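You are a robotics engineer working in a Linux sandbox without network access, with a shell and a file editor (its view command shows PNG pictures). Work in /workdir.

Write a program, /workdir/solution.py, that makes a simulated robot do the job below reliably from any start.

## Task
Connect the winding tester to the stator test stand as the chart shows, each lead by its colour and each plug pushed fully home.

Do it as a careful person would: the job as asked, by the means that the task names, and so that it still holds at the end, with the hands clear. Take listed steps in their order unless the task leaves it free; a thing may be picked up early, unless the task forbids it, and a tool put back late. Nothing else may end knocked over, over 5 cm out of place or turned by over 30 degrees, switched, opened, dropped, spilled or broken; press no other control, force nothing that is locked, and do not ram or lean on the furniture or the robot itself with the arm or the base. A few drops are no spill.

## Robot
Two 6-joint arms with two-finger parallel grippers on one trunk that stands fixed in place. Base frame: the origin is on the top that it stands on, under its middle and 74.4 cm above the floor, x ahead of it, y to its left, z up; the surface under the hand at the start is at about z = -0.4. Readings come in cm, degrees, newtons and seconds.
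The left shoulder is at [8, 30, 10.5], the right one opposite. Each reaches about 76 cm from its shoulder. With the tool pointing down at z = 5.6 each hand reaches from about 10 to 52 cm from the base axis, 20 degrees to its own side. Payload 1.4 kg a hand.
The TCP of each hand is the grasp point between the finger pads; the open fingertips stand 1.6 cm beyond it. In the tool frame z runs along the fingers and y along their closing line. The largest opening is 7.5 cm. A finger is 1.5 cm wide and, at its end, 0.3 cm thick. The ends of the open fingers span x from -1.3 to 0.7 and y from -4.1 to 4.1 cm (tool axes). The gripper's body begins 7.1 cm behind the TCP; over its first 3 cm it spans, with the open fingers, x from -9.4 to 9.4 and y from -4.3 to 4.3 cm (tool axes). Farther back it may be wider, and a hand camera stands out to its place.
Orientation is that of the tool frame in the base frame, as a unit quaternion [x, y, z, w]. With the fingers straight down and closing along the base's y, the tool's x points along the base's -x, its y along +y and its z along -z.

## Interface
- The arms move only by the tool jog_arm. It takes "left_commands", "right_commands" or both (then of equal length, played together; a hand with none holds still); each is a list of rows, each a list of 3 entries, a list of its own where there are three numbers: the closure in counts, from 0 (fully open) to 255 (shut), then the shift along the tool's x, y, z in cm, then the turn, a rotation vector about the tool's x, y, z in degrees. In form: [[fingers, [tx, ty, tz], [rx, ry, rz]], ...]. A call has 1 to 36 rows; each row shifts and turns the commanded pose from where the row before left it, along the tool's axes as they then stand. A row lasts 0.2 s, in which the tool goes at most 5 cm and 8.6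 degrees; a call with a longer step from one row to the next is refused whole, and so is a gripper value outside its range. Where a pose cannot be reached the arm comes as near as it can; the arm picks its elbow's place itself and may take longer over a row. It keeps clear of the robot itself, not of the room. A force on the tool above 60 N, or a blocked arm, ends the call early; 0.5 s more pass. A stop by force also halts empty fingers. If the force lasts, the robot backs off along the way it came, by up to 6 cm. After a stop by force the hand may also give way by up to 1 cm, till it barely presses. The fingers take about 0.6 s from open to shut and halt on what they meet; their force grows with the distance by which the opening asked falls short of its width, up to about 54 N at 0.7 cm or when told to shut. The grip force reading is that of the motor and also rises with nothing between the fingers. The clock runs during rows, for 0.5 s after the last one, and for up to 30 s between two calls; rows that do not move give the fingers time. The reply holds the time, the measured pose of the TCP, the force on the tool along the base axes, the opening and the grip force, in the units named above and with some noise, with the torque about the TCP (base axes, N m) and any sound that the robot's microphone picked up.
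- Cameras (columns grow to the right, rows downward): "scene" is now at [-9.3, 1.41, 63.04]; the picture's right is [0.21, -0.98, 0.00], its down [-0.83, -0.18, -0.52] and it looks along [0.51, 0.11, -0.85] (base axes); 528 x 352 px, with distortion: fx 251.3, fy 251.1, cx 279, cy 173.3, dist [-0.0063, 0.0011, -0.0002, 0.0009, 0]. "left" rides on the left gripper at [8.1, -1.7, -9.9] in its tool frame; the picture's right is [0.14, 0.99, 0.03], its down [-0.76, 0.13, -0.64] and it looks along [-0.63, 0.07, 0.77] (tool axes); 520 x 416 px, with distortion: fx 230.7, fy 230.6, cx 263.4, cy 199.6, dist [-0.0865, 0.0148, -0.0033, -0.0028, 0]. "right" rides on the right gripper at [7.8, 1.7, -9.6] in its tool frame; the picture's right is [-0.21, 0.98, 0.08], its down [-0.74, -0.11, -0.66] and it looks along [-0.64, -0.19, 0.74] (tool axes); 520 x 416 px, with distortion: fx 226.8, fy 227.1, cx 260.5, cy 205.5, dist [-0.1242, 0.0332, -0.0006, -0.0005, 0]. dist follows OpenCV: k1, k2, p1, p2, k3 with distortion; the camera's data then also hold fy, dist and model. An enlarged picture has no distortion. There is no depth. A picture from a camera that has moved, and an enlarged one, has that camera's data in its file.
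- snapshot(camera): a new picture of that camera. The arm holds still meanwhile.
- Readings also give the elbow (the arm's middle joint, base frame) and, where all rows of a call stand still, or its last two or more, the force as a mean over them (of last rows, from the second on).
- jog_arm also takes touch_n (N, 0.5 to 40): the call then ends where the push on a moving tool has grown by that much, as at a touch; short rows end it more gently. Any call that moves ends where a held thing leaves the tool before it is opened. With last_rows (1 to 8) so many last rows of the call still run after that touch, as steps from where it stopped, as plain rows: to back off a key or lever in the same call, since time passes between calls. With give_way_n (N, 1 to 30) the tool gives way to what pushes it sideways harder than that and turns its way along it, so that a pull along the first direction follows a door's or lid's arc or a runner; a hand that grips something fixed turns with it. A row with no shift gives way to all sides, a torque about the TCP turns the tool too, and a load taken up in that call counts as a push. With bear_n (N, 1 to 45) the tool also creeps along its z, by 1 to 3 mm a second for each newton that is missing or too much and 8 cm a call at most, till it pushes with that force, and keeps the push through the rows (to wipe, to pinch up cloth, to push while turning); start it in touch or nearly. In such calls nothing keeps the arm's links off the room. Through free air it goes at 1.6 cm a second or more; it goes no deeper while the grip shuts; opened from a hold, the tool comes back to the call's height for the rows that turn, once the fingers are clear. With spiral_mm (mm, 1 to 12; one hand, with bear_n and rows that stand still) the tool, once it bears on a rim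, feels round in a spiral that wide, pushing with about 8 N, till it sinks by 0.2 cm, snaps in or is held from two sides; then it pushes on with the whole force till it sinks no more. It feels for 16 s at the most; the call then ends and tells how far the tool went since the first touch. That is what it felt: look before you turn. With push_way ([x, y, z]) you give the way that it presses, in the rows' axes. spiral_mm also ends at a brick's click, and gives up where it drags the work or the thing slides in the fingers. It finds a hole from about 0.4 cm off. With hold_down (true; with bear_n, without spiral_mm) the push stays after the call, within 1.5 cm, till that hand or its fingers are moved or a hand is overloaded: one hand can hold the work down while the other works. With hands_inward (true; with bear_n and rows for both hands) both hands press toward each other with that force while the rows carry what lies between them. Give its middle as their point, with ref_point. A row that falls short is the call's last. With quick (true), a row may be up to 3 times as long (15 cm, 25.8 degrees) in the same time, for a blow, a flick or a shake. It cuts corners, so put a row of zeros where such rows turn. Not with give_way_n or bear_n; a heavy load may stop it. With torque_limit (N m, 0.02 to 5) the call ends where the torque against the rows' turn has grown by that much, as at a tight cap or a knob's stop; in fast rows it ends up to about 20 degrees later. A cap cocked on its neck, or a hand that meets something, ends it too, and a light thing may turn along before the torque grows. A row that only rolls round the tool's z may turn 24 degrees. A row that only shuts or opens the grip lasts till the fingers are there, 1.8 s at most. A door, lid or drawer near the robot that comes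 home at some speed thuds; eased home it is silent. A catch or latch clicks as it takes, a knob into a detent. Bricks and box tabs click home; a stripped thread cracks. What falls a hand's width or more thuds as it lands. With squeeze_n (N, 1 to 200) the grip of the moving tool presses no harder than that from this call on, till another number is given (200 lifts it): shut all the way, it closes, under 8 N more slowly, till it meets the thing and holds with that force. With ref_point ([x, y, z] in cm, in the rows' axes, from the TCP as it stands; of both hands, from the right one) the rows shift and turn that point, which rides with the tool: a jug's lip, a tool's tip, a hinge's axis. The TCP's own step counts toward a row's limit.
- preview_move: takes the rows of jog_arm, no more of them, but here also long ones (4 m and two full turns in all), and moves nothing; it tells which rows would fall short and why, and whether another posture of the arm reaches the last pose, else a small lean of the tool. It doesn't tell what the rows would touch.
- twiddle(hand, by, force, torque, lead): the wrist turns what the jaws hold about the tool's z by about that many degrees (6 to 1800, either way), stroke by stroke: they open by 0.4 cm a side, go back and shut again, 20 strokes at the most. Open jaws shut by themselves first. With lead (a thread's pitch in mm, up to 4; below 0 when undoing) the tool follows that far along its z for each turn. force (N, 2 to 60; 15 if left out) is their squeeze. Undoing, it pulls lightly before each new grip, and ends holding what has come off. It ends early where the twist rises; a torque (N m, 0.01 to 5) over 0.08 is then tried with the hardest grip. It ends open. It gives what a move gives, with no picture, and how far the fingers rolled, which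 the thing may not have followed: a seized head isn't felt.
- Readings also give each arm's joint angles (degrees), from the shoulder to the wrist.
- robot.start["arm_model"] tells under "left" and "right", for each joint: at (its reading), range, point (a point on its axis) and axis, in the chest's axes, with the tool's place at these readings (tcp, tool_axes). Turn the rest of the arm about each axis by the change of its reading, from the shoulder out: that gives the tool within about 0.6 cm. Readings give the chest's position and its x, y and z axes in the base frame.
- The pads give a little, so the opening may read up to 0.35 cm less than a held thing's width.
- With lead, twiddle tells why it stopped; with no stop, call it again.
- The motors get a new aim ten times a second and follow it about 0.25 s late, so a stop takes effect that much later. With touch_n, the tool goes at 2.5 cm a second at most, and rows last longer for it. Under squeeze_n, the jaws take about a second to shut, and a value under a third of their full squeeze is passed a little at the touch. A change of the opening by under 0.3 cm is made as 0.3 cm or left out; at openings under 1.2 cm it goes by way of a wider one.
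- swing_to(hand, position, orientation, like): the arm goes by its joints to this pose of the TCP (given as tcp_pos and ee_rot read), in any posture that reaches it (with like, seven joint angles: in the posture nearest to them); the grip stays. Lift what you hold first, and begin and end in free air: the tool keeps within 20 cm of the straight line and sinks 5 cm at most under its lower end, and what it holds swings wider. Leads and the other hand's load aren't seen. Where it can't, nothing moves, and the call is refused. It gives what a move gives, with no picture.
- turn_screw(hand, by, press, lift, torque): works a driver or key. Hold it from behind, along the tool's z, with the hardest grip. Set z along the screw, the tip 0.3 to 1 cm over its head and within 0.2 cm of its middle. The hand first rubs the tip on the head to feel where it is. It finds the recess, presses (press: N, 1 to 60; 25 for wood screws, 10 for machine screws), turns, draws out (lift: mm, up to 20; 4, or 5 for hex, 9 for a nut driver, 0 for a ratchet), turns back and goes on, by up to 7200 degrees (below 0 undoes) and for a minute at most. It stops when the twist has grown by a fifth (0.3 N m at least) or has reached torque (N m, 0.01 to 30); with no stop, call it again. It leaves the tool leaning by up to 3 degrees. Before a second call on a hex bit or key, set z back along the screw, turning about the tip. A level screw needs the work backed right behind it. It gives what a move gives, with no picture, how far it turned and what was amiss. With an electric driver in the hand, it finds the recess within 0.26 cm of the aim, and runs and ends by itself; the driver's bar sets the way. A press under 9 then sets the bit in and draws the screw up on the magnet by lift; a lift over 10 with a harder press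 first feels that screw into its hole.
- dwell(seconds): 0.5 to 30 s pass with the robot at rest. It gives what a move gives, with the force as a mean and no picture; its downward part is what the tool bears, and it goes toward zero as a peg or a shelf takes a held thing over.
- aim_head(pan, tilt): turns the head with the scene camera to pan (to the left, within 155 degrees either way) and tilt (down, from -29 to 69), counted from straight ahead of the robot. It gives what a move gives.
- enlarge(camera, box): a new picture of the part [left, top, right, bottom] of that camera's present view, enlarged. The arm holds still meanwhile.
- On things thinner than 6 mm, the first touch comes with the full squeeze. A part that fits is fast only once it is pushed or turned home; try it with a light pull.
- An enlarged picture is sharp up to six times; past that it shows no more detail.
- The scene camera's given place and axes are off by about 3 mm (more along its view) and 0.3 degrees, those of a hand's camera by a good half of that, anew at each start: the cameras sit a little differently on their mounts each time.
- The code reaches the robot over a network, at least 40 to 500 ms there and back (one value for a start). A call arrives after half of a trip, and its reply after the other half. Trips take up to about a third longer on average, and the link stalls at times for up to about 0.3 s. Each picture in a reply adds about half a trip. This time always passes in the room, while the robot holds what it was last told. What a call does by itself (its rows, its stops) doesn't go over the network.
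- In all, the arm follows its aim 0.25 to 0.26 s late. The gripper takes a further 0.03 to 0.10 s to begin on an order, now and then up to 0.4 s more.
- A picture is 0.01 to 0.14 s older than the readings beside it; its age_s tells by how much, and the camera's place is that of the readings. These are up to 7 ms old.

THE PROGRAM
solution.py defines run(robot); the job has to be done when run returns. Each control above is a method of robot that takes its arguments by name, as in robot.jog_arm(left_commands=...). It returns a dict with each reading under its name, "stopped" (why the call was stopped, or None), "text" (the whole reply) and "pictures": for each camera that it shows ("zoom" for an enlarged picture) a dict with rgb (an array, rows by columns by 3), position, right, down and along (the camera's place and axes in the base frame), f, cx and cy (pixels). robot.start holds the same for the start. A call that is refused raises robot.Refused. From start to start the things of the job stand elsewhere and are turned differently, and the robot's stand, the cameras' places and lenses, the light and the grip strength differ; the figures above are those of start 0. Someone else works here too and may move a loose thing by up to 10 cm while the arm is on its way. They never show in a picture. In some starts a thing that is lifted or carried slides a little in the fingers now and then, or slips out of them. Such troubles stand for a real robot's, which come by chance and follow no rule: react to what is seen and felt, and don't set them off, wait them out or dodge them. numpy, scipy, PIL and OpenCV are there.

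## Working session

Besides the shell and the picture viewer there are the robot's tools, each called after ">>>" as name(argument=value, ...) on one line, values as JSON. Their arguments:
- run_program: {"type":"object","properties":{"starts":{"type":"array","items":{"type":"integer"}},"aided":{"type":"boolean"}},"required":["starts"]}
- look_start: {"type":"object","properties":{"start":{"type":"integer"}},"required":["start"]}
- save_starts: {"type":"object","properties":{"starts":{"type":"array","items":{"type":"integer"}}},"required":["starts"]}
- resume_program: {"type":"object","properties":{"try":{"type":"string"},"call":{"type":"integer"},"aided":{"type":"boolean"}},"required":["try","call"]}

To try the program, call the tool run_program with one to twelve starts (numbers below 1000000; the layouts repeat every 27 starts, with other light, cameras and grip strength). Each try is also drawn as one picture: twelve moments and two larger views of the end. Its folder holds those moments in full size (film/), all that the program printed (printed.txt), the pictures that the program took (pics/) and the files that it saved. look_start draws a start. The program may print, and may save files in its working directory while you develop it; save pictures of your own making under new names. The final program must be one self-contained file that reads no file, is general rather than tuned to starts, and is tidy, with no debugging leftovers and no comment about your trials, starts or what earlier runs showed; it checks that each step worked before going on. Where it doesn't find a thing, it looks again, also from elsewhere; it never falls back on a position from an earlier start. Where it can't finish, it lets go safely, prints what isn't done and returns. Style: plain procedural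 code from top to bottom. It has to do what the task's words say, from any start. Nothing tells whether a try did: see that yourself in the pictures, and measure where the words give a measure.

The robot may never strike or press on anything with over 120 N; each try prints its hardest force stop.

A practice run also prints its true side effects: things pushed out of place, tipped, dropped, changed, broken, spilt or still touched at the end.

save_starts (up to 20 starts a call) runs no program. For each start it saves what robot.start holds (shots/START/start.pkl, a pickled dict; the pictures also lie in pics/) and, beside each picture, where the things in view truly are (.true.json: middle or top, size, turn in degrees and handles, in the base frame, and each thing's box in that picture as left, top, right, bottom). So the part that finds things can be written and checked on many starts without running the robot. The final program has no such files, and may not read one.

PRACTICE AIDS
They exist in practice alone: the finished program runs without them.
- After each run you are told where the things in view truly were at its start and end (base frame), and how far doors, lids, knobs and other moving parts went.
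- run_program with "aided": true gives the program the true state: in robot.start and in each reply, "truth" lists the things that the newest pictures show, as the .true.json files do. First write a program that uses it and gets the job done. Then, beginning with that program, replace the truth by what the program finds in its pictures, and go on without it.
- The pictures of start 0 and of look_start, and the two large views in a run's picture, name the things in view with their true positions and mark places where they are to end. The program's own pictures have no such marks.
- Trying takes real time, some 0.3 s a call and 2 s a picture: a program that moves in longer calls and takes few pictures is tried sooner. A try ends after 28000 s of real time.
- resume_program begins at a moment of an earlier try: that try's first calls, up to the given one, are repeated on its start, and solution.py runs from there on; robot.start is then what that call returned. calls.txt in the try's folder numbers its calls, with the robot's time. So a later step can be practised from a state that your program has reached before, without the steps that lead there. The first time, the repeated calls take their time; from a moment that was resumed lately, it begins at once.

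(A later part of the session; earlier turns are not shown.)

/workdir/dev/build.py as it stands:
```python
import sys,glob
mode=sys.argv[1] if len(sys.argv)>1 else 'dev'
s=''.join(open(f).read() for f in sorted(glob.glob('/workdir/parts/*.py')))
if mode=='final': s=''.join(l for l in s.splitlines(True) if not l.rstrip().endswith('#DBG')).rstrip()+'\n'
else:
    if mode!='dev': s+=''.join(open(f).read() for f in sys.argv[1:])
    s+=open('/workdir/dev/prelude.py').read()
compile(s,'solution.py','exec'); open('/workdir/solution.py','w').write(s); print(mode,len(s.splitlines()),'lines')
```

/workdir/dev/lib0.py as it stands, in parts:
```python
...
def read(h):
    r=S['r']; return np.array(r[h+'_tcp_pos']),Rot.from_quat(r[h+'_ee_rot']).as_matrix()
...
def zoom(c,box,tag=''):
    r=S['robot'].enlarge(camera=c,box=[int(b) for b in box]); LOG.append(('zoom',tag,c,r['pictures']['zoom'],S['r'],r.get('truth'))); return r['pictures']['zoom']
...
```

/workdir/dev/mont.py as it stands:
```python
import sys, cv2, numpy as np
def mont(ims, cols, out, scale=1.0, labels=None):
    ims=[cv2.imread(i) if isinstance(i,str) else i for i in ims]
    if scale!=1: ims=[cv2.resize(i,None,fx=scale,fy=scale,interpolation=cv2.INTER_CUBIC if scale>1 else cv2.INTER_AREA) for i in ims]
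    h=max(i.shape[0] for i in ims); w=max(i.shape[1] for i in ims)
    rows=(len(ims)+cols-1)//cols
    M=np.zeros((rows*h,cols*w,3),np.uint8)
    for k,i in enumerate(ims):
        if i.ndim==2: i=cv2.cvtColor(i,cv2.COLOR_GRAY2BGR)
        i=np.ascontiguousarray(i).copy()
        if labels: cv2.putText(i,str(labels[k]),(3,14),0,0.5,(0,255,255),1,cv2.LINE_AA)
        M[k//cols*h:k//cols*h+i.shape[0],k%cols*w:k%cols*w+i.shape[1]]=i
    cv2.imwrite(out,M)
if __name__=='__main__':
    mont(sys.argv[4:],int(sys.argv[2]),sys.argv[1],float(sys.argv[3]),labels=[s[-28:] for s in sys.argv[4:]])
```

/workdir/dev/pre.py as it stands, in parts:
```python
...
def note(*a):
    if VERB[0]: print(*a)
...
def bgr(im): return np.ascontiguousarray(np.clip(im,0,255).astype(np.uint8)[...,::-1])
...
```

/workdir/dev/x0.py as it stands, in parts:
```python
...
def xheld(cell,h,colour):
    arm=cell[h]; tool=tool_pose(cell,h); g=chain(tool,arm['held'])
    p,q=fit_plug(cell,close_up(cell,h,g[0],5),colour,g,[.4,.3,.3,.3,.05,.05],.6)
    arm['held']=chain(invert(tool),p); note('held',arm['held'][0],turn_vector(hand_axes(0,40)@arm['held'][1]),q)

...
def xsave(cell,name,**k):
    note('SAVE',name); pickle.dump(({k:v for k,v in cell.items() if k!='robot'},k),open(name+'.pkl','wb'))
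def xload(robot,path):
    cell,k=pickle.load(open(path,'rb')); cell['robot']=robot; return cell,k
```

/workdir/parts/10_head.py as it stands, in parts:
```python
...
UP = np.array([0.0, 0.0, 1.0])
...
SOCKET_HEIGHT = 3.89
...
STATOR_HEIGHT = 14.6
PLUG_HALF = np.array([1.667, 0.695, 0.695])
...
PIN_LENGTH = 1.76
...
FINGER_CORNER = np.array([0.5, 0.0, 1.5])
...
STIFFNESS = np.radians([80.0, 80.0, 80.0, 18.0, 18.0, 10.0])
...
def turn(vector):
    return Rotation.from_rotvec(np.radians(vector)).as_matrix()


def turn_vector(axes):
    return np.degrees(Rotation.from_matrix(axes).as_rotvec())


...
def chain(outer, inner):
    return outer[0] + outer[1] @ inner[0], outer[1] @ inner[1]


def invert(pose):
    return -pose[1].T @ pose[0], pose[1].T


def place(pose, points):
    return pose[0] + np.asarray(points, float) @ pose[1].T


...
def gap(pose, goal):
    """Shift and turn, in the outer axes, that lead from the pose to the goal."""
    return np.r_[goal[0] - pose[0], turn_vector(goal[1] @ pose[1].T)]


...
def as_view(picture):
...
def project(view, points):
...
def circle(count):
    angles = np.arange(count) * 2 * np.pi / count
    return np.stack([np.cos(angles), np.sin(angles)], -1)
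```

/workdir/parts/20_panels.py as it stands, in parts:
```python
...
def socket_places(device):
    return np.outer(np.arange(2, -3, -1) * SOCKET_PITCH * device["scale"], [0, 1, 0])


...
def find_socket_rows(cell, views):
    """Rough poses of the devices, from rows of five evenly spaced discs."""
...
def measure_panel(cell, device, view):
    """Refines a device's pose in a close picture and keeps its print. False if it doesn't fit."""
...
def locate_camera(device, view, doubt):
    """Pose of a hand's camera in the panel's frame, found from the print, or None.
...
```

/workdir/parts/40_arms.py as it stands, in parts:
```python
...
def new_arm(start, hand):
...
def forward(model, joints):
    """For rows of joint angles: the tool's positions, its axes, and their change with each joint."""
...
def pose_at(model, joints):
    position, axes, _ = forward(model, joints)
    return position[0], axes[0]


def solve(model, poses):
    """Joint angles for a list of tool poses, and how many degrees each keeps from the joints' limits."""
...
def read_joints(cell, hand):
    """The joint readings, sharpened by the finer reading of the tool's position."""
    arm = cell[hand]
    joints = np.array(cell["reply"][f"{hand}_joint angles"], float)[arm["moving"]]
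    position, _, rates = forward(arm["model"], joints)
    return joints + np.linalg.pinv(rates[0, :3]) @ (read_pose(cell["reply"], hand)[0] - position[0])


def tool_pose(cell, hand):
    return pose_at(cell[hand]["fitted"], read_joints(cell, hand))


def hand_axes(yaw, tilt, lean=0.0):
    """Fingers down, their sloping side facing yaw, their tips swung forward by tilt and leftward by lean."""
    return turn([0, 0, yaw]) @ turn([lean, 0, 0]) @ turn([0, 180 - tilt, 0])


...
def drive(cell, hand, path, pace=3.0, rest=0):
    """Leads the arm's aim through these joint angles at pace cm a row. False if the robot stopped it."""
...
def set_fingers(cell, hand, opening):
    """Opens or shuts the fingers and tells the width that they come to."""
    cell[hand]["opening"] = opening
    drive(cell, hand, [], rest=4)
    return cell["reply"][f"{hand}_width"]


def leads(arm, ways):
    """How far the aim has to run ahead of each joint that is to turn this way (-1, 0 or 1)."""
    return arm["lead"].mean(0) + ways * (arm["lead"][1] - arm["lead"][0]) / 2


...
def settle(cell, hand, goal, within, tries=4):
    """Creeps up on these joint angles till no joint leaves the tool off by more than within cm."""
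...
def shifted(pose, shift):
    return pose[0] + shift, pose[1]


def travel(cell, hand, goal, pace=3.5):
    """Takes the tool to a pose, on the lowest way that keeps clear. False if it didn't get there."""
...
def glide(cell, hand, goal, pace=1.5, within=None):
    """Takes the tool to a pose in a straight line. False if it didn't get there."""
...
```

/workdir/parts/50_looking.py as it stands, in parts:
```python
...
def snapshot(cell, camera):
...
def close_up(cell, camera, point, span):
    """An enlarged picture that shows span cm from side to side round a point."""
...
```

```bash
cd /workdir && grep -v 'settle\|sighting\|arm fit' runs/012_start0/log.txt | cut -c1-200 | sed 's/  */ /g' | tail -22; head -12 runs/012_start0/log.txt | cut -c1-200 | sed 's/  */ /g'
```

```text
[64 86s] plug [ 31.15 -23.16 0.13] -34.20
[64 86s] travel right 0.57 0 38.60 [ 30.33 -22.61 6.02]
[65 92s] drive r 12 q [ 32. -15. 136. 41. 125. 59.] lead [ 0.34 0.3 0.96 -0.69 1.2 1.07] tcp [29.87, -22.83, 5.9] F [0.1, -0.7, 1.8] w 3.96
[65 92s] travel True
[66 92s] hover [ 31.05 -23.23 0.19] [ -0.34 -0.83 -34.28] 0.86
[67 94s] drive r 6 q [ 32. -13. 142. 33. 125. 59.] lead [ 0.22 0.98 0.67 -0.64 1.1 0.94] tcp [29.76, -23.0, 2.9] F [-0.7, 0.6, 3.0] w 3.96
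[68 94s] low [ 31.08 -23.3 0.22] [ -0.3 -0.47 -34.69] 0.74
[69 97s] drive r 6 q [ 32. -11. 145. 29. 126. 59.] lead [-0. 1.06 0.79 -1.49 0.97 0.75] tcp [29.59, -23.12, 1.16] F [-1.3, 1.3, 6.4] w 2.75
[70 99s] drive r 5 q [ 32. -11. 144. 29. 125. 59.] lead [ 0.11 1.14 0.96 -1.64 1.1 0.31] tcp [29.59, -23.2, 1.16] F [-2.2, 2.1, 5.4] w 2.75
[71 100s] drive r 5 q [ 32. -11. 145. 29. 125. 59.] lead [-0.02 1.3 1.1 -2.04 1.35 1.02] tcp [29.6, -23.19, 1.15] F [-1.0, 2.7, 8.3] w 2.75
[71 100s] rel [-0.2 0.14 1.41] [-0.18 0. 1.31] [-1.0, 2.7, 8.3]
[73 102s] drive r 4 q [ 32. -11. 145. 28. 126. 59.] lead [-0.06 1.28 0.94 -1.27 1.19 0.93] tcp [29.79, -23.1, 1.15] F [-1.4, 0.4, 5.4] w 1.28
[73 102s] width 1.28
[74 105s] drive r 9 q [ 32. -17. 136. 42. 125. 59.] lead [ 0.11 0. -0.96 0.59 0.37 0.42] tcp [29.89, -23.07, 6.27] F [0.2, 0.7, -3.6] w 1.28
[75 105s] held [-0.09 -0.07 1.33] [ 0. -0.38 -0. ] 0.51
[75 105s] travel right 0.00 0 42.78 [ 34.35 -13.57 4.21]
[76 108s] drive r 7 q [ 39. -4. 133. 21. 116. 37.] lead [ 0.33 1.16 -1.4 -0.84 -0.67 -0.61] tcp [33.88, -14.01, 4.06] F [-3.0, -3.6, -1.0] w 1.28
[76 108s] travel left 1.78 0 62.32 [31.93 -0.32 7.23]
[77 112s] drive l 19 q [ 48. 6. 113. 24. 78. -13.] lead [ 0.27 1.11 0.37 -0.69 -0.41 -0.15] tcp [30.86, -1.25, 8.17] F [0.2, 0.2, 3.0] w 7.50
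[77 112s] side True
[77 112s] SAVE cell
[77 112s] END real 108.04 cpu 7.99
[0 0s] travel left 6.17 0 16.82 [26. 42. 25.]
[1 3s] drive l 10 q [-31. -25. 98. 71. 89. -1.] lead [-0.67 0.02 0.62 -0.69 0.06 -0.28] tcp [25.77, 41.61, 25.19] F [1.4, -0.5, 4.0] w 7.50
[2 5s] drive l 7 q [-28. -21. 95. 74. 92. 2.] lead [ 0.4 0.48 -0.86 0.76 0.48 0.52] tcp [26.25, 41.44, 24.85] F [-3.2, 0.6, -4.9] w 7.50
[3 7s] drive l 7 q [-35. -29. 102. 68. 85. -5.] lead [-0.26 -0.31 0.73 -0.95 -0.35 -0.38] tcp [25.15, 42.42, 25.05] F [1.7, -1.6, 3.1] w 7.50
[3 7s] gauge left [ 0.07 0.09 -0.07 -0.1 0.07 0.07] [0.33 0.4 0.79 0.86 0.41 0.45]
[3 7s] travel right 6.68 0 16.84 [ 26. -42. 25.]
[4 10s] drive r 10 q [-31. -25. 98. 72. 90. -1.] lead [-0.94 0.12 0.62 -0.8 -0.94 -0.8 ] tcp [25.61, -41.75, 25.21] F [1.7, 2.0, 3.1] w 7.50
[5 12s] drive r 7 q [-28. -21. 96. 74. 93. 2.] lead [ 0.15 0.57 -1. 0.75 0.47 0.19] tcp [26.24, -41.36, 24.81] F [-2.7, 0.2, -5.2] w 7.50
[6 14s] drive r 7 q [-35. -29. 102. 67. 86. -5.] lead [-0.64 -0.21 0.65 -0.73 -1.16 -0.72] tcp [25.12, -42.54, 25.08] F [2.6, 0.9, 4.2] w 7.50
[6 14s] gauge right [-0.25 0.18 -0.17 0.01 -0.35 -0.26] [0.4 0.39 0.82 0.74 0.82 0.46]
[15 15s] panel tester [ 47.25 13.85 -17.41 0.98] 0.08 0.13
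[16 15s] panel stand [ 41.13 -18.67 -5.79 0.97] 0.06 0.13
```

```bash
cd /workdir && cat > dev/e8.py <<'E'
def run(robot):
    cell,_=xload(robot,'/workdir/runs/012_start0/cell.pkl')
    h,o,colour,idx='right','left','red',1; dev=cell['devices']['stand']; arm=cell[h]
    sock=socket_places(dev)[idx]; L=(PLUG_HALF[0]+PIN_LENGTH)*cell['scale']
    want=lambda back:chain((sock-[L+back,0,0],np.eye(3)),invert(arm['held']))
    def look():
        cam=locate_camera(dev,snapshot(cell,h),1.0); tool=tool_pose(cell,h)
        panel=chain(chain(tool,arm['mount']),invert(cam))
        rel=chain(invert(panel),chain(tool,arm['held'])); note('tip',place(rel,[L,0,0])-sock,turn_vector(rel[1]),'panel',gap(dev['pose'],panel))
        close_up(cell,o,place(dev['pose'],sock-[1.5,0,0]),7)
        return panel
    xheld(cell,h,colour)
    for back in (1.,.4,.3):
        panel=look()
        settle(cell,h,solve(arm['fitted'],[chain(panel,want(back))])[0][0],.04,2)
    panel=look()
    q0=solve(arm['fitted'],[chain(panel,want(1))])[0][0]
    for back,F in ((0,0),(-.2,1),(-.5,1),(-.9,1),(-1.3,1),(-1.7,1),(-1.7,3),(-1.7,5),(-1.7,7),(-1.7,9),(-1.7,12)):
        q=solve(arm['fitted'],[chain(panel,want(back))])[0][0]
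        p,R,J=forward(arm['fitted'],q); f=panel[1][:,0]*F
        tau=np.degrees(J[0,:3].T@f)/100+J[0,3:].T@np.cross(R[0]@arm['held'][0],f)/100
        drive(cell,h,[q+leads(arm,np.clip((q-q0)/.1,-1,1))+tau/STIFFNESS],pace=.5,rest=3)
        note('push',back,F,cell['reply'].get(h+'_mean force')); look()
    drive(cell,h,[read_joints(cell,h)+leads(arm,0)],pace=1,rest=2)
    set_fingers(cell,h,2.8); xsave(cell,'cell')
    close_up(cell,o,place(dev['pose'],sock-[2,0,0]),10)
E
python3 dev/build.py dev/x0.py dev/e8.py
```

```text
dev/x0.py 905 lines
```

>>> resume_program(try="012_start0", call=77)

```text
start 0: the program ran to its end; ended at 159 s after 51 calls; force stops 0; side effects: the hand isn't clear of red test lead b; picture: runs/013_start0/film.png
truly, at the start (base frame, cm): red test lead middle [29.7, -1.5, -0.1]; red plug middle [34.5, 23.6, 0.3], turned -155.0 degrees; red plug middle [26.2, -25.6, 0.3], turned -178.0 degrees; yellow test lead middle [20.8, 9.6, -0.1]; yellow plug middle [22.6, 35.0, 0.3], turned -155.0 degrees; yellow plug middle [21.7, -16.2, 0.3], turned -84.0 degrees; blue test lead middle [39.2, 8.8, -0.1]; blue plug middle [42.8, 34.1, 0.3], turned -35.0 degrees; blue plug middle [36.9, -16.9, 0.3], turned -52.0 degrees; black test lead middle [24.5, 2.0, -0.1]; black plug middle [28.8, 26.2, 0.3], turned -85.0 degrees; black plug middle [13.9, -19.6, 0.3], turned -178.0 degrees; green test lead middle [34.1, -6.0, 0.0]; green plug middle [42.7, 18.6, 0.3], turned -144.0 degrees; green plug middle [28.9, -30.7, 0.3], turned -22.0 degrees; stator test stand middle [46.5, -19.6, 6.7], turned -96.0 degrees
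truly, at the end (base frame, cm): red test lead middle [29.7, -0.4, 0.6]; red plug middle [34.7, 23.5, 0.3], turned -27.0 degrees; red plug middle [39.1, -14.5, 3.5], turned -86.0 degrees; yellow test lead middle [20.7, 9.6, -0.1]; yellow plug middle [22.6, 35.0, 0.3], turned -156.0 degrees; yellow plug middle [21.7, -16.2, 0.3], turned -84.0 degrees; blue test lead middle [39.2, 8.8, -0.1]; blue plug middle [42.8, 34.1, 0.3], turned -35.0 degrees; blue plug middle [36.9, -16.9, 0.3], turned -52.0 degrees; black test lead middle [24.7, 2.6, -0.1]; black plug middle [28.6, 27.5, 0.3], turned -114.0 degrees; black plug middle [13.7, -19.8, 0.3], turned -177.0 degrees; green test lead middle [34.1, -6.0, 0.0]; green plug middle [42.7, 18.6, 0.3], turned -143.0 degrees; green plug middle [28.9, -30.7, 0.3], turned -21.0 degrees; stator test stand middle [46.6, -19.6, 6.7], turned -96.0 degrees
```

```bash
cd /workdir && cut -c1-220 runs/013_start0/log.txt | sed 's/  */ /g; s/q \[[^]]*\]//'; sed -n '1,3p' runs/013_start0/calls.txt; ls runs/013_start0/pics/*zoom.png | wc -l; python3 - <<'E'
import sys,glob,cv2,numpy as np
sys.path.insert(0,'dev')
from mont import mont
F=sorted(glob.glob('runs/013_start0/pics/*zoom.png'))[-16:]
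mont([(255*(cv2.imread(f)[::-1,::-1]/255)**.7).astype(np.uint8) for f in F[2:12]+F[-2:]],4,'view/m2.png',.75,list(range(2,14)))
E
```

```text
[1 0s] held [-0.08 -0.06 1.34] [-0.01 -0.38 -0. ] 0.69
[2 0s] tip [-2.94 -0.06 -0.26] [ 0.06 -0.42 -0.13] panel [-0.04 0.06 0.14 0.15 0.24 0.06]
[4 115s] drive r 5  lead [-0.44 1.23 -1.45 -0.59 -0.94 -0.45] tcp [35.98, -14.02, 4.35] F [-3.6, -3.1, -0.9] w 1.28
[4 115s] settle right [-2.83 2.89 -3.49 -0.23 -1.73 -2.69] -> [-0.04 -0.03 -0.28 0.89 -0.12 0.01] lead [-0.44 1.23 -1.45 -0.59 -0.94 -0.45]
[5 117s] drive r 5  lead [-0.06 0.43 -1.14 0.39 0.19 0.22] tcp [35.92, -14.06, 4.5] F [-2.6, -2.8, -2.1] w 1.28
[5 117s] settle right [-0.04 -0.03 -0.28 0.89 -0.12 0.01] -> [-0.05 -0.02 0.25 -0.09 -0.12 0.01] lead [-0.06 0.43 -1.14 0.39 0.19 0.22]
[6 117s] tip [-1.04 0.26 0.13] [-0.05 -0.09 0.29] panel [ 0.04 -0.15 0.15 0.21 0.16 -0.24]
[8 120s] drive r 5  lead [-0.08 1.09 -1.1 -1.01 -0.26 0.15] tcp [36.49, -14.46, 4.27] F [-3.9, -2.6, -0.3] w 1.28
[8 120s] settle right [-1.2 0.82 -0.5 -0.62 -0.56 -0.79] -> [ 0.35 -0.14 0.09 -0.24 0.65 0.61] lead [-0.08 1.09 -1.1 -1.01 -0.26 0.15]
[9 121s] drive r 5  lead [ 0.41 -0.45 0.75 -1. 1.23 1.11] tcp [36.39, -14.55, 4.17] F [4.0, 2.8, -0.3] w 1.28
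[9 121s] settle right [ 0.35 -0.14 0.09 -0.24 0.65 0.61] -> [ 0.08 -0.06 -0.32 -0.04 -0.06 0.21] lead [ 0.41 -0.45 0.75 -1. 1.23 1.11]
[10 121s] tip [-0.39 -0.35 -0.22] [-0.43 0.23 -0.16] panel [-0.06 -0. 0.13 0.2 0.21 -0.04]
[12 124s] drive r 5  lead [ 0.27 0.99 -1.1 -0.31 0.41 0.46] tcp [36.48, -14.21, 4.31] F [-2.7, -4.7, -0.3] w 1.28
[12 124s] settle right [ 0.25 0.08 -0.45 -0. -0.1 0.19] -> [-0.13 -0.13 0.02 -0.03 -0.11 0.09] lead [ 0.27 0.99 -1.1 -0.31 0.41 0.46]
[13 126s] drive r 5  lead [-0.09 -0.53 -0.13 -0.3 0.42 0.55] tcp [36.54, -14.31, 4.34] F [1.1, 0.3, -1.1] w 1.28
[13 126s] settle right [-0.13 -0.13 0.02 -0.03 -0.11 0.09] -> [ 0.06 -0.09 0.03 -0.04 -0.11 0.09] lead [-0.09 -0.53 -0.13 -0.3 0.42 0.55]
[14 126s] tip [-0.34 0.02 -0.05] [-0.18 0.01 0.12] panel [-0.01 -0.1 0.15 0.19 0.21 -0.21]
[16 128s] drive r 5  lead [-0.52 0.87 -1.02 -1.24 -0.69 -0.25] tcp [36.75, -14.22, 4.34] F [-3.7, -2.7, -1.7] w 1.28
[16 128s] push 0 0 [-4.57, -2.85, -0.8]
[17 128s] tip [-0.18 0.15 -0.01] [-0.19 0.06 0.09] panel [ 0.02 -0.14 0.1 0.16 0.22 -0.27]
[19 131s] drive r 5  lead [-0.27 0.88 -1.07 -1.79 -0.26 -0.18] tcp [37.1, -14.37, 4.43] F [-5.5, -3.1, -1.0] w 1.28
[19 131s] push -0.20 1 [-5.81, -2.85, -1.0]
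[20 131s] tip [0.2 0.02 0.05] [-0.09 -0.1 -0.17] panel [ 0.01 -0.13 0.13 0.24 0.32 -0.26]
[22 133s] drive r 4  lead [-0.39 1.12 -1.33 -1.93 -0.23 -0.24] tcp [37.22, -14.42, 4.4] F [-6.6, -3.0, -0.8] w 1.28
[22 133s] push -0.50 1 [-6.47, -2.73, -0.83]
[23 133s] tip [0.3 0.02 0.04] [-0.12 0.01 -0. ] panel [ 0.03 -0.17 0.1 0.23 0.34 -0.34]
[25 136s] drive r 4  lead [-0.46 1.19 -1.26 -2.26 -0.21 -0.29] tcp [37.53, -14.45, 4.43] F [-7.4, -3.2, -0.7] w 1.28
[25 136s] push -0.90 1 [-6.78, -2.81, -0.84]
[26 136s] tip [ 0.61 -0. 0.05] [-0.21 0.22 -0.02] panel [ 0.03 -0.15 0.12 0.24 0.29 -0.27]
[28 138s] drive r 4  lead [-0.48 1.3 -1.29 -2.43 -0.15 -0.14] tcp [37.85, -14.51, 4.44] F [-7.8, -3.5, 0.3] w 1.28
[28 138s] push -1.30 1 [-7.77, -2.76, 0.12]
[29 138s] tip [0.93 0. 0.04] [-0.31 0.4 0.17] panel [ 0.04 -0.17 0.12 0.22 0.22 -0.29]
[31 141s] drive r 4  lead [-0.52 1.59 -1.35 -3.08 0.28 -0.07] tcp [37.97, -14.55, 4.45] F [-8.4, -2.8, 1.2] w 1.28
[31 141s] push -1.70 1 [-9.14, -2.7, 0.63]
[32 141s] tip [1.02 0.01 0.03] [-0.33 0.95 0.55] panel [ 0.05 -0.18 0.1 0.23 0.23 -0.34]
[34 143s] drive r 5  lead [-0.7 1.42 -1.63 -4.22 0.84 0.03] tcp [38.03, -14.58, 4.45] F [-10.3, -3.2, 0.6] w 1.28
[34 143s] push -1.70 3 [-10.09, -2.77, 0.77]
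[35 143s] tip [1.07 0.01 0.03] [-0.32 0.96 0.59] panel [ 0.06 -0.21 0.1 0.17 0.23 -0.4 ]
[37 146s] drive r 5  lead [-0.95 1.21 -1.71 -5.6 1.37 0.04] tcp [38.09, -14.57, 4.5] F [-8.7, -1.5, 1.3] w 1.28
[37 146s] push -1.70 5 [-9.56, -2.29, 0.83]
[38 146s] tip [1.11 0.01 0.03] [-0.43 1.09 0.57] panel [ 0.08 -0.19 0.14 0.19 0.15 -0.41]
[40 149s] drive r 5  lead [-1.14 1.07 -2.06 -6.6 1.94 0.03] tcp [38.16, -14.58, 4.5] F [-10.8, -0.7, 1.8] w 1.26
[40 149s] push -1.70 7 [-10.49, -1.24, 1.36]
[41 149s] tip [1.14 0. 0.04] [-0.4 1.06 0.55] panel [ 0.12 -0.2 0.13 0.24 0.09 -0.47]
[43 151s] drive r 5  lead [-1.37 1. -2.42 -7.73 2.47 0.03] tcp [38.18, -14.6, 4.51] F [-12.1, -1.2, 0.4] w 1.26
[43 151s] push -1.70 9 [-12.23, -1.37, 0.2]
[44 151s] tip [1.14 0. 0.04] [-0.4 1.07 0.54] panel [ 0.13 -0.22 0.15 0.24 0.06 -0.5 ]
[46 154s] drive r 6  lead [-1.41 0.71 -2.73 -9.21 3.71 0.03] tcp [38.41, -14.59, 4.56] F [-11.9, 0.8, -1.1] w 1.26
[46 154s] push -1.70 12 [-13.04, -0.36, -1.68]
[47 154s] tip [1.17 0.01 0.04] [0.04 1.16 0.72] panel [ 0.31 -0.21 0.2 0.25 -0.06 -0.83]
[49 157s] drive r 8  lead [-0. 0.36 -0.29 -0.53 0.62 0.56] tcp [38.22, -14.57, 4.49] F [1.3, 3.3, 0.3] w 1.26
[50 159s] drive r 4  lead [-0.1 0.33 -0.28 -0.5 0.53 0.55] tcp [38.22, -14.53, 4.49] F [1.5, 0.7, 0.4] w 2.75
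[50 159s] SAVE cell
[51 159s] END real 67.37 cpu 4.56
1 2.6 s jog_arm
2 4.8 s jog_arm
3 6.9 s jog_arm
17
```

View /workdir/view/m2.png

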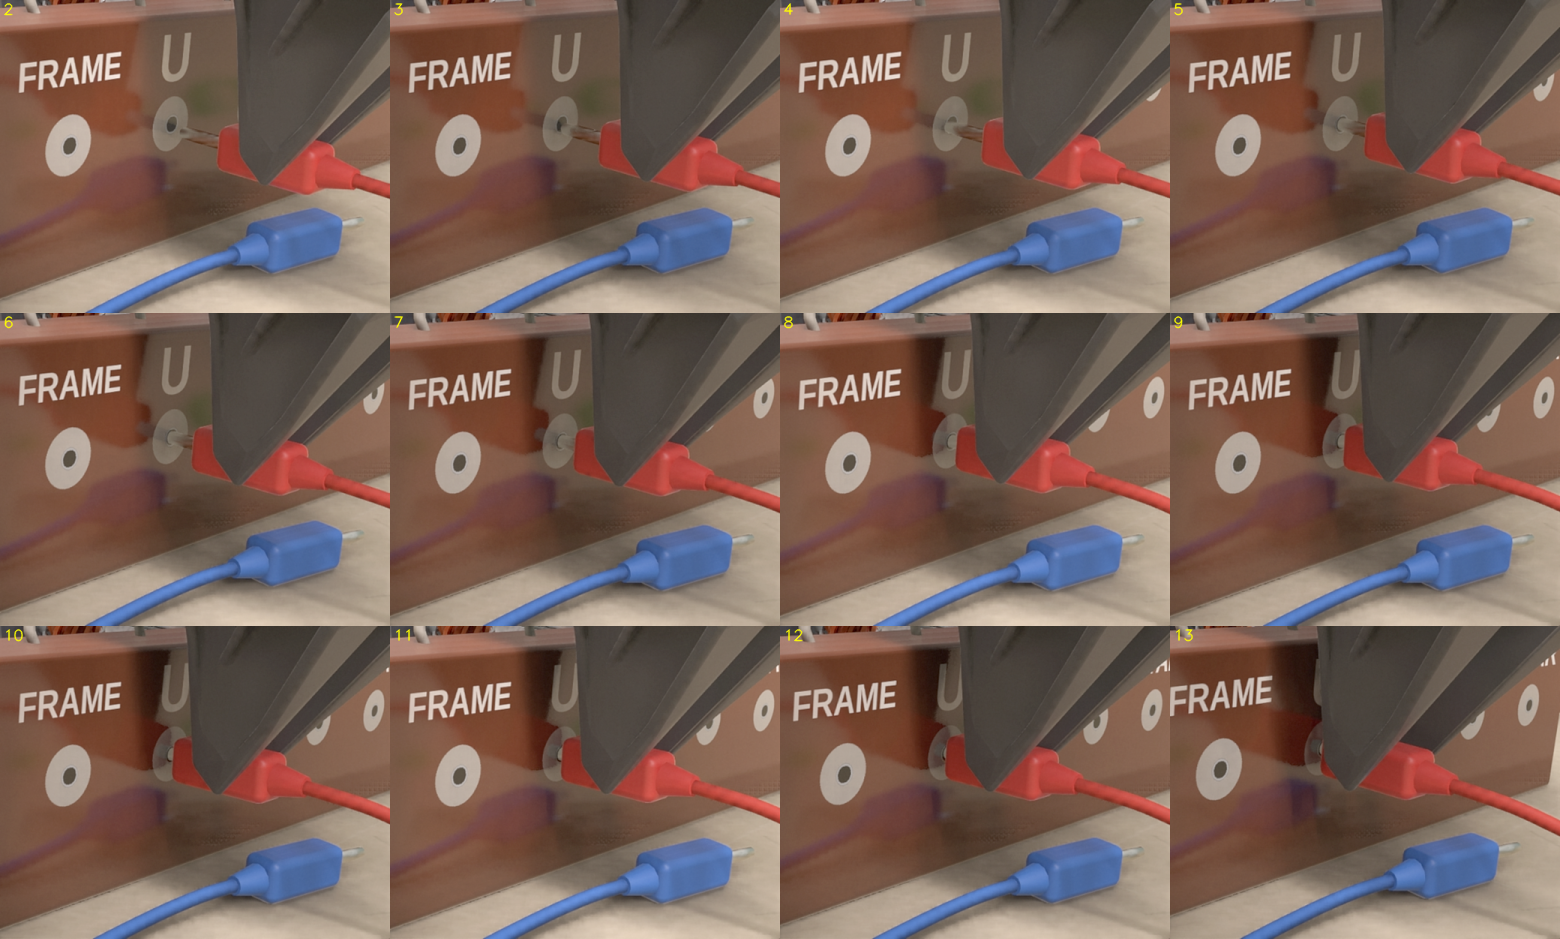

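```bash
cd /workdir && cat >> dev/x0.py <<'E'
def xforce(arm,q,f,at):
    p,R,J=forward(arm['fitted'],q)
    return (np.degrees(J[0,:3].T@f)/100+J[0,3:].T@np.cross(R[0]@at,f)/100)/STIFFNESS
E
cat > dev/e9.py <<'E'
def run(robot):
    cell,_=xload(robot,'/workdir/runs/013_start0/cell.pkl')
    h,o,colour,idx='right','left','red',1; dev=cell['devices']['stand']; arm=cell[h]
    sock=socket_places(dev)[idx]; L=(PLUG_HALF[0]+PIN_LENGTH)*cell['scale']
    want=lambda back:chain((sock-[L+back,0,0],np.eye(3)),invert(arm['held']))
    def look():
        cam=locate_camera(dev,snapshot(cell,h),1.0); tool=tool_pose(cell,h)
        panel=chain(chain(tool,arm['mount']),invert(cam))
        rel=chain(invert(panel),chain(tool,arm['held'])); note('tip',place(rel,[L,0,0])-sock,turn_vector(rel[1]),'panel',gap(dev['pose'],panel))
        return panel
    set_fingers(cell,h,0); xheld(cell,h,colour); panel=look()
    cell[o]['opening']=2.0
    axes=hand_axes(-75,20); top=np.array([8,0,(STATOR_HEIGHT-SOCKET_HEIGHT)*cell['scale']])
    hold=chain(dev['pose'],(top-axes@FINGER_CORNER,axes))
    glide(cell,o,shifted(tool_pose(cell,o),[0,3,12]),3)
    travel(cell,o,shifted(hold,3*UP)); snapshot(cell,'scene'); snapshot(cell,o)
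    glide(cell,o,hold); q=read_joints(cell,o)
    for F in (5,10,15,20,25,30):
        if not drive(cell,o,[q+xforce(cell[o],q,-F*UP,FINGER_CORNER)],pace=1,rest=3): break
        note('press',F,cell['reply'].get(o+'_mean force'),gap(hold,tool_pose(cell,o)),read_joints(cell,o)-q)
    close_up(cell,'scene',hold[0],35)
    q0=solve(arm['fitted'],[chain(panel,want(1))])[0][0]
    q=solve(arm['fitted'],[chain(panel,want(-1.4))])[0][0]
    for F in (5,10,13,16,19,22,25,28,32,36):
        ok=drive(cell,h,[q+leads(arm,np.clip((q-q0)/.1,-1,1))+xforce(arm,q,panel[1][:,0]*F,arm['held'][0])],pace=.7,rest=3)
        note('push',F,cell['reply'].get(h+'_mean force')); p2=look()
        if not ok or gap(panel,p2)[0]>1: break
    xheld(cell,h,colour)
    drive(cell,h,[read_joints(cell,h)+leads(arm,0)],pace=1,rest=2); panel=look(); xheld(cell,h,colour); q=read_joints(cell,h)
    xsave(cell,'cell')
    for F in (3,6,9,12,15,18):
        ok=drive(cell,h,[q+xforce(arm,q,-panel[1][:,0]*F,arm['held'][0])],pace=.7,rest=3)
        note('pull',F,cell['reply'].get(h+'_mean force')); p2=look()
E
python3 dev/build.py dev/x0.py dev/e9.py; tail -2 runs/013_start0/calls.txt
```

```text
dev/x0.py 915 lines
127 159.0 s jog_arm
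128 159.3 s enlarge
```

>>> resume_program(try="013_start0", call=127)

```text
start 0: the program ran to its end; ended at 209 s after 41 calls; force stops 0; side effects: red test lead b is still touched; picture: runs/014_start0/film.png
truly, at the start (base frame, cm): red test lead middle [29.7, -1.5, -0.1]; red plug middle [34.5, 23.6, 0.3], turned -155.0 degrees; red plug middle [26.2, -25.6, 0.3], turned -178.0 degrees; yellow test lead middle [20.8, 9.6, -0.1]; yellow plug middle [22.6, 35.0, 0.3], turned -155.0 degrees; yellow plug middle [21.7, -16.2, 0.3], turned -84.0 degrees; blue test lead middle [39.2, 8.8, -0.1]; blue plug middle [42.8, 34.1, 0.3], turned -35.0 degrees; blue plug middle [36.9, -16.9, 0.3], turned -52.0 degrees; black test lead middle [24.5, 2.0, -0.1]; black plug middle [28.8, 26.2, 0.3], turned -85.0 degrees; black plug middle [13.9, -19.6, 0.3], turned -178.0 degrees; green test lead middle [34.1, -6.0, 0.0]; green plug middle [42.7, 18.6, 0.3], turned -144.0 degrees; green plug middle [28.9, -30.7, 0.3], turned -22.0 degrees; stator test stand middle [46.5, -19.6, 6.7], turned -96.0 degrees
truly, at the end (base frame, cm): red test lead middle [30.1, -0.4, 0.5]; red plug middle [34.7, 23.5, 0.3], turned -25.0 degrees; red plug middle [40.5, -14.6, 3.5], turned -145.0 degrees; yellow test lead middle [20.7, 9.6, -0.1]; yellow plug middle [22.6, 35.0, 0.3], turned -156.0 degrees; yellow plug middle [21.7, -16.2, 0.3], turned -84.0 degrees; blue test lead middle [39.2, 8.8, -0.1]; blue plug middle [42.8, 34.1, 0.3], turned -35.0 degrees; blue plug middle [36.9, -16.9, 0.3], turned -52.0 degrees; black test lead middle [24.7, 2.6, -0.1]; black plug middle [28.6, 27.6, 0.3], turned -118.0 degrees; black plug middle [13.7, -19.8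, 0.3], turned -177.0 degrees; green test lead middle [34.1, -6.0, 0.0]; green plug middle [42.7, 18.6, 0.3], turned -143.0 degrees; green plug middle [28.9, -30.7, 0.3], turned -21.0 degrees; stator test stand middle [47.5, -19.9, 6.7], turned -98.0 degrees
```

```bash
cd /workdir && cut -c1-240 runs/014_start0/log.txt | sed 's/  */ /g; s/tcp \[[^]]*\] F \[[^]]*\]//'
```

```text
[1 161s] drive r 4 q [ 32. 3. 125. 21. 112. 31.] lead [-0.1 0.31 -0.26 -0.48 0.53 0.55]  w 1.28
[2 161s] held [ 0.14 -0.01 1.17] [-0.06 -0.39 -0. ] 0.67
[3 161s] tip [0.91 0.07 0.04] [0.07 1.18 0.64] panel [ 0.13 -0.14 0.11 0.11 0.19 -0.5 ]
[4 165s] drive l 11 q [ 44. 1. 91. 52. 76. -16.] lead [-0.09 -0.92 -0.79 0.77 -0.4 -0.32]  w 1.96
[4 165s] travel left -inf 18 -90.00 [ 49.08 -19.43 18.26]
[7 167s] drive l 6 q [ 44. 2. 92. 53. 76. -16.] lead [-0.11 0.97 0.66 0.72 0.24 -0.01]  w 1.96
[7 167s] press 5 [-0.77, 0.42, 1.88] [-17.44 22.52 3.21 -12.82 -3.36 14.89] [0.11 0.31 0.58 0.85 0.09 0. ]
[8 169s] drive l 5 q [ 44. 3. 93. 55. 76. -16.] lead [0.06 0.6 1.02 0.54 0.53 0.1 ]  w 1.96
[8 169s] press 10 [-0.75, -0.56, 1.52] [-17.92 23.15 1.47 -9.45 -0.76 15.2 ] [-0.06 1.95 1.46 2.6 0.12 -0.11]
[9 171s] drive l 5 q [ 44. 5. 94. 56. 77. -16.] lead [ 0.03 0.59 0.82 0.56 0.37 -0.02]  w 1.96
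[9 171s] press 15 [-0.35, -0.29, 1.83] [-18.59 23.94 -0.24 -5.85 1.6 15.66] [-0.03 3.24 2.9 4.14 0.61 -0. ]
[10 173s] drive l 5 q [ 44. 6. 96. 58. 77. -16.] lead [-0.05 0.82 0.78 0.57 0.29 -0.02]  w 1.96
[10 173s] press 20 [-0.22, -0.35, 2.09] [-19.33 24.73 -1.63 -2.57 3.72 15.87] [ 0.05 4.28 4.18 5.69 1.02 -0.01]
[11 174s] drive l 5 q [ 44. 7. 97. 59. 77. -16.] lead [-0.04 1.01 0.6 0.6 0.32 -0.02]  w 1.96
[11 174s] press 25 [-0.48, 0.06, 1.88] [-20.13 25.62 -3. 0.78 6.01 16.12] [ 0.04 5.37 5.6 7.22 1.33 -0. ]
[12 176s] drive l 5 q [ 44. 8. 98. 61. 78. -16.] lead [-0.05 0.85 0.76 0.34 0.35 0.07]  w 1.96
[12 176s] press 30 [-0.74, -0.2, 1.56] [-20.95 26.52 -4.29 4.38 8.47 16.24] [ 0.05 6.8 6.68 9.06 1.62 -0.1 ]
[14 179s] drive r 8 q [ 32. 3. 125. 21. 112. 31.] lead [-0.72 1.23 -1.65 -5.33 1.95 0.13]  w 1.28
[14 179s] push 5 [-7.45, -0.08, 0.85]
[15 179s] tip [0.92 0.06 0.04] [0.03 1.11 0.64] panel [ 0.21 -0.17 0.14 0.22 0.12 -0.64]
[16 181s] drive r 7 q [ 32. 3. 124. 21. 112. 31.] lead [-1.17 0.84 -2.51 -7.74 3.29 0.03]  w 1.28
[16 181s] push 10 [-10.82, -0.81, -1.61]
[17 181s] tip [1.1 0.06 0.04] [0.22 0.94 0.47] panel [ 0.25 -0.21 0.16 0.24 0.02 -0.81]
[18 184s] drive r 5 q [ 32. 3. 124. 20. 112. 31.] lead [-1.42 0.6 -3.01 -9.04 4.08 0.04]  w 1.28 heard: snap
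[18 184s] push 13 [-13.2, -1.59, -2.55]
[19 184s] tip [1.27 0.06 0.05] [0.41 0.65 0.32] panel [ 0.29 -0.21 0.21 0.23 0.02 -0.84]
[20 186s] drive r 5 q [ 32. 4. 124. 20. 112. 31.] lead [ -1.68 0.34 -3.5 -10.35 4.94 -0.06]  w 1.28
[20 186s] push 16 [-12.47, -0.7, -3.65]
[21 186s] tip [1.27 0.06 0.05] [0.66 0.54 0.52] panel [ 0.45 -0.19 0.23 0.26 -0.12 -1.26]
[22 188s] drive r 5 q [ 31. 4. 124. 19. 112. 31.] lead [ -1.47 -0.32 -3.83 -10.91 5.88 -0.06]  w 1.28
[22 188s] push 19 [-11.84, 0.24, -5.75]
[23 188s] tip [1.25 0.06 0.06] [ 1.21 -0.08 0.85] panel [ 1. -0.26 0.26 0.28 -0.09 -2.15]
[24 191s] drive r 5 q [ 31. 4. 124. 18. 112. 31.] lead [ -1.51 -0.66 -4.31 -11.96 6.71 -0.15]  w 1.28
[24 191s] push 22 [-12.51, -0.38, -7.7]
[25 191s] tip [1.25 0.06 0.07] [ 1.56 -0.41 0.84] panel [ 1.3 -0.35 0.29 0.3 -0.17 -2.57]
[26 191s] held [ 0.14 -0.01 1.17] [-0.1 -0.39 -0.01] 0.64
[27 194s] drive r 11 q [ 31. 4. 124. 18. 112. 31.] lead [-0.05 0.22 -0.3 -0.61 0.7 0.56]  w 1.28
[28 194s] tip [1.25 0.05 0.06] [ 1.58 -0.27 0.75] panel [ 1.08 -0.29 0.1 0.15 0.25 -2.18]
[29 194s] held [ 0.14 -0.01 1.17] [-0.15 -0.4 -0.01] 0.64
[29 194s] SAVE cell
[30 197s] drive r 6 q [ 31. 4. 124. 18. 112. 31.] lead [ 0.17 0.13 0.52 1.63 -0.73 -0.01]  w 1.28
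[30 197s] pull 3 [4.52, 2.32, 0.29]
[31 197s] tip [1.26 0.05 0.06] [ 1.55 -0.22 0.73] panel [ 0.98 -0.11 0.06 0.18 0.32 -1.84]
[32 200s] drive r 5 q [ 31. 4. 124. 18. 111. 31.] lead [ 0.54 0.2 1.09 3.25 -1.4 0. ]  w 1.28
[32 200s] pull 6 [5.95, 1.76, 1.27]
[33 200s] tip [1.26 0.05 0.06] [ 1.55 -0.2 0.73] panel [ 0.93 -0.03 0.01 0.26 0.47 -1.68]
[34 202s] drive r 5 q [ 31. 4. 124. 18. 111. 31.] lead [ 0.93 0.32 1.61 4.91 -2.18 0.01]  w 1.28
[34 202s] pull 9 [5.82, -0.52, 1.15]
[35 202s] tip [1.25 0.05 0.06] [ 1.55 -0.16 0.73] panel [ 0.89 0. -0.02 0.26 0.52 -1.58]
[36 204s] drive r 5 q [ 31. 4. 124. 19. 111. 31.] lead [ 1.29 0.53 2.1 6.49 -3.02 0.12]  w 1.28
[36 204s] pull 12 [9.07, -0.35, 2.35]
[37 204s] tip [1.25 0.06 0.06] [ 1.53 -0.2 0.72] panel [ 0.82 0.01 -0.02 0.2 0.64 -1.42]
[38 207s] drive r 5 q [ 31. 4. 124. 19. 112. 31.] lead [ 1.55 0.64 2.52 8.05 -4.08 0.13]  w 1.28
[38 207s] pull 15 [9.82, -0.49, 3.89]
[39 207s] tip [1.25 0.06 0.06] [ 1.44 -0.36 0.7 ] panel [ 0.7 -0.02 -0.1 0.01 0.92 -1.34]
[40 209s] drive r 5 q [ 32. 4. 125. 19. 112. 31.] lead [ 1.81 0.84 2.86 9.84 -5.21 0.13]  w 1.28
[40 209s] pull 18 [11.29, -0.52, 4.46]
[41 209s] tip [1.25 0.06 0.06] [ 1.28 -0.62 0.5 ] panel [ 0.64 -0.04 -0.13 -0.01 1.08 -1.12]
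[41 209s] END real 83.51 cpu 4.37
```

```bash
cd /workdir
cat > dev/b7.py <<'E'
exec(open('/workdir/dev/pre.py').read())
VERB[0]=False; ims=[]
for s in (0,14,22):
    L=pickle.load(open(f'runs/005_start{s}/log.pkl','rb'))
    views=[as_view(e[3]) for e in L if e[1]=='tile']
    T={t['name']:t for e in L if e[0]!='state' for t in (e[5]['things'] if isinstance(e[5],dict) else e[5])}
    cell={'table':T['red plug']['foot_top_z'][0]}
    d=find_socket_rows(cell,views)['stand']; v=[as_view(l[3]) for l in L if l[1]=='stand'][0]; measure_panel(cell,d,v)
    st=pickle.load(open(f'shots/{s}/start.pkl','rb'))
    for v in (v,as_view(st['pictures']['right'])):
        im=cv2.resize(bgr(255*(v['image']/255)**.6),None,fx=1.5,fy=1.5)
        def poly(P,c): cv2.polylines(im,[(project(v,place(d['pose'],(np.array(P,float)-SOCKET_HEIGHT*UP)*d['scale']))*1.5).astype(np.int32)],True,c,1,cv2.LINE_AA)
        for x in (5,11.5): poly([[x,5.8*a,8.8+5.8*b] for a,b in circle(40)],(0,255,255))
        poly([[0,12,7.4],[0,-12,7.4],[2.2,-12,7.4],[2.2,12,7.4]],(0,255,0)); poly([[0,12,1.1],[0,-12,1.1],[13,-12,1.1],[13,12,1.1]],(255,255,0))
        ims.append(im)
mont([ims[0],ims[2],ims[4],ims[5]],2,'view/m1.png')
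E
python3 dev/b7.py
```

```text
(no output)
```

View /workdir/view/m1.png

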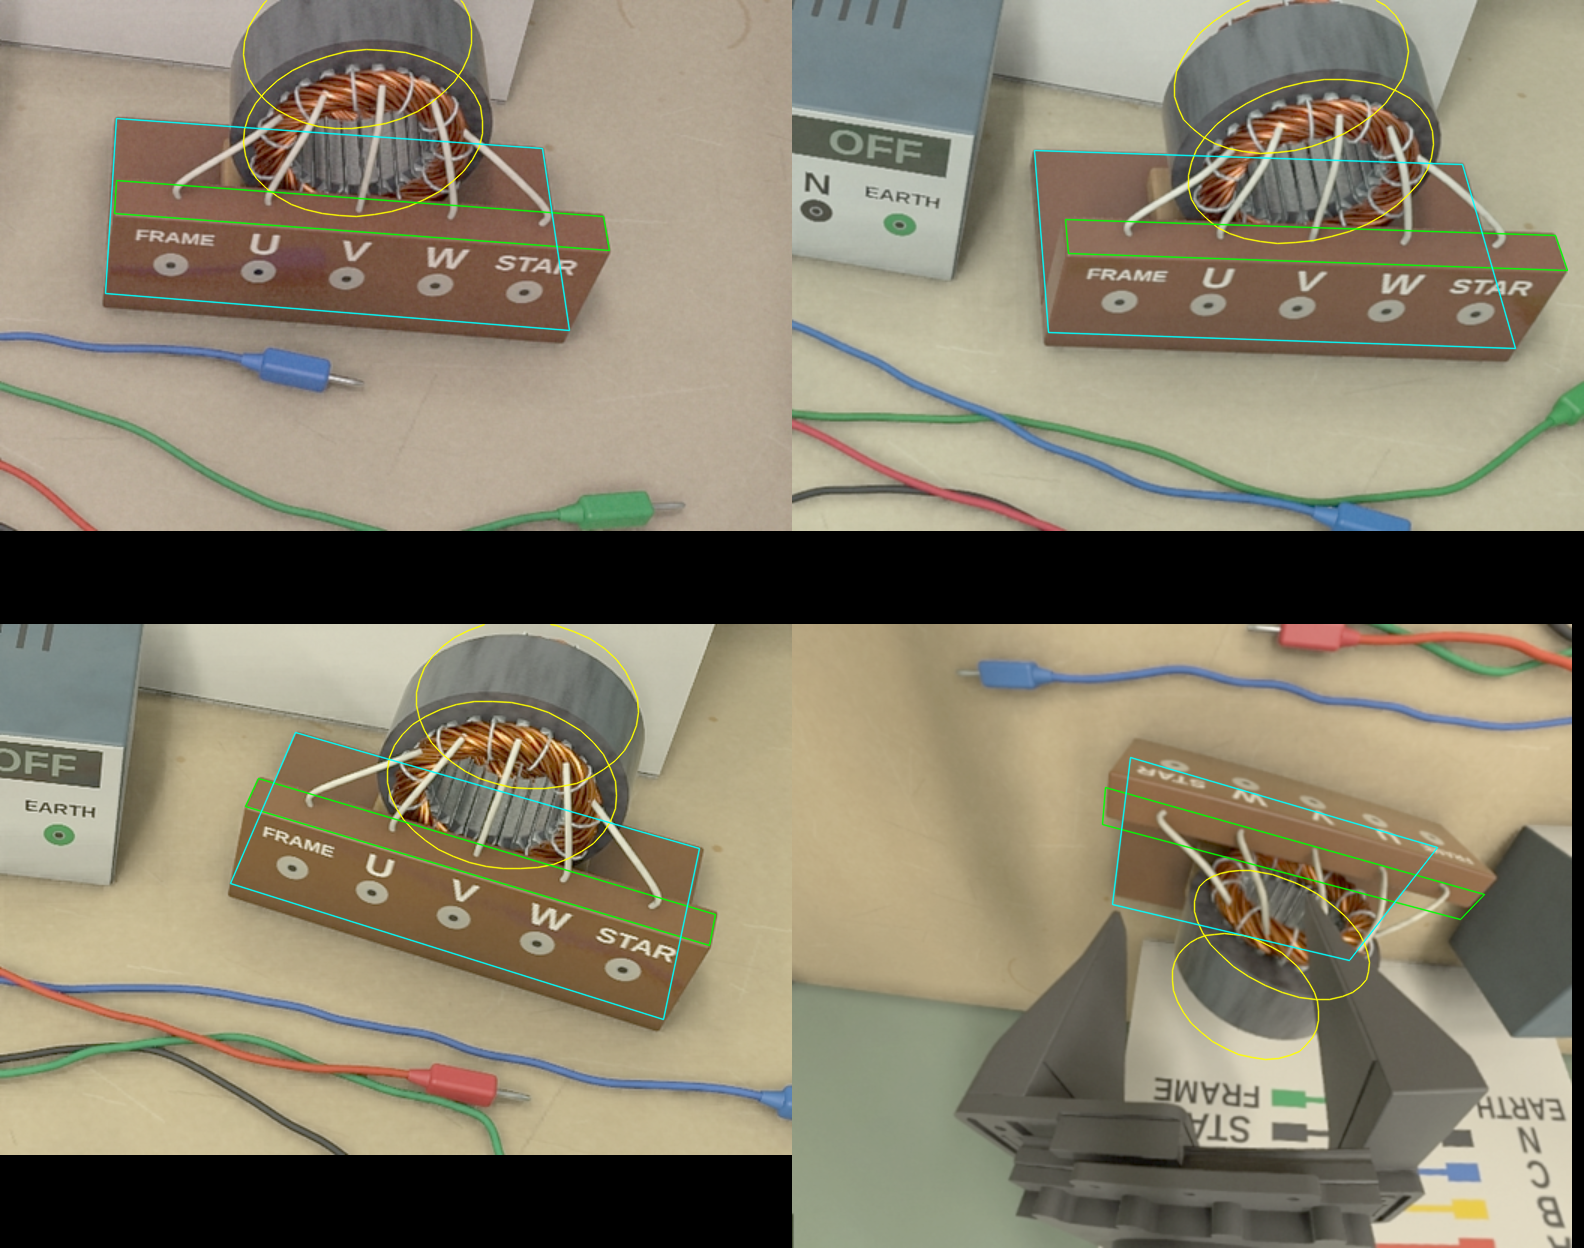

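```bash
cd /workdir && python3 - <<'E'
exec(open('/workdir/dev/pre.py').read())
st=pickle.load(open('shots/0/start.pkl','rb')); arm=new_arm(st,'left')
for roll in (0,45,90):
  for tilt in (20,35,50,60,70):
    R=np.arange(50,80,.5); ax=hand_axes(0,tilt)@turn([0,0,roll])
    q,room=solve(arm['model'],[(np.array([6+r,30,14.])-ax@[0,0,1.5],ax) for r in R])
    i=np.where(q[:,2]*(room>0)>25)[0].max(); print(roll,tilt,R[i],q[i].round())
E
```

```text
Traceback (most recent call last):
  File "<stdin>", line 7, in <module>
ValueError: zero-size array to reduction operation maximum which has no identity
```

```bash
cd /workdir && python3 - <<'E'
exec(open('/workdir/dev/pre.py').read())
st=pickle.load(open('shots/0/start.pkl','rb')); arm=new_arm(st,'left')
for roll in (0,45,90):
  for tilt in (20,35,50,60,70):
    R=np.arange(40,80,.5); ax=hand_axes(0,tilt)@turn([0,0,roll])
    q,room=solve(arm['model'],[(np.array([6+r,30,14.])-ax@[0,0,1.5],ax) for r in R])
    i=np.where(q[:,2]*(room>0)>25)[0].max(); print(roll,tilt,R[i],q[i].round())
for q in ([0,80,15,-5,90,0],[0,80,15,-20,90,0],[0,80,5,-20,90,0],[0,70,15,10,90,0]): print(q,pose_at(arm['model'],np.array(q,float))[0],pose_at(arm['model'],np.array(q,float))[1][:,2])
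E
```

```text
0 20 49.0 [ 0. 50. 25. 85. 90.  0.]
0 35 56.5 [ 0. 50. 30. 65. 90.  0.]
0 50 64.5 [ 0. 57. 26. 47. 90. -0.]
0 60 69.0 [ 0. 60. 29. 32. 90. -0.]
0 70 73.0 [ 0. 64. 29. 17. 90. -0.]
45 20 50.0 [  4.  48.  31.  81.  91. -41.]
45 35 58.0 [  4.  52.  28.  65.  92. -42.]
45 50 65.5 [  3.  57.  29.  44.  93. -43.]
45 60 70.0 [  3.  61.  29.  30.  93. -43.]
45 70 73.5 [  3.  64.  32.  14.  93. -44.]
90 20 53.5 [  5.  49.  31.  80.  92. -85.]
90 35 61.5 [  5.  55.  28.  63.  93. -86.]
90 50 68.5 [  5.  60.  29.  41.  94. -87.]
90 60 72.5 [  4.  64.  28.  27.  94. -88.]
90 70 75.5 [  4.  69.  29.  12.  94. -89.]
[0, 80, 15, -5, 90, 0] [82.96 30.01 14.53] [ 1.  0. -0.]
[0, 80, 15, -20, 90, 0] [83.28 30.01 20.9 ] [0.97 0.   0.26]
[0, 80, 5, -20, 90, 0] [81.52 30.01 29.37] [0.91 0.   0.42]
[0, 70, 15, 10, 90, 0] [80.25 30.01 21.16] [ 1.    0.   -0.09]
```

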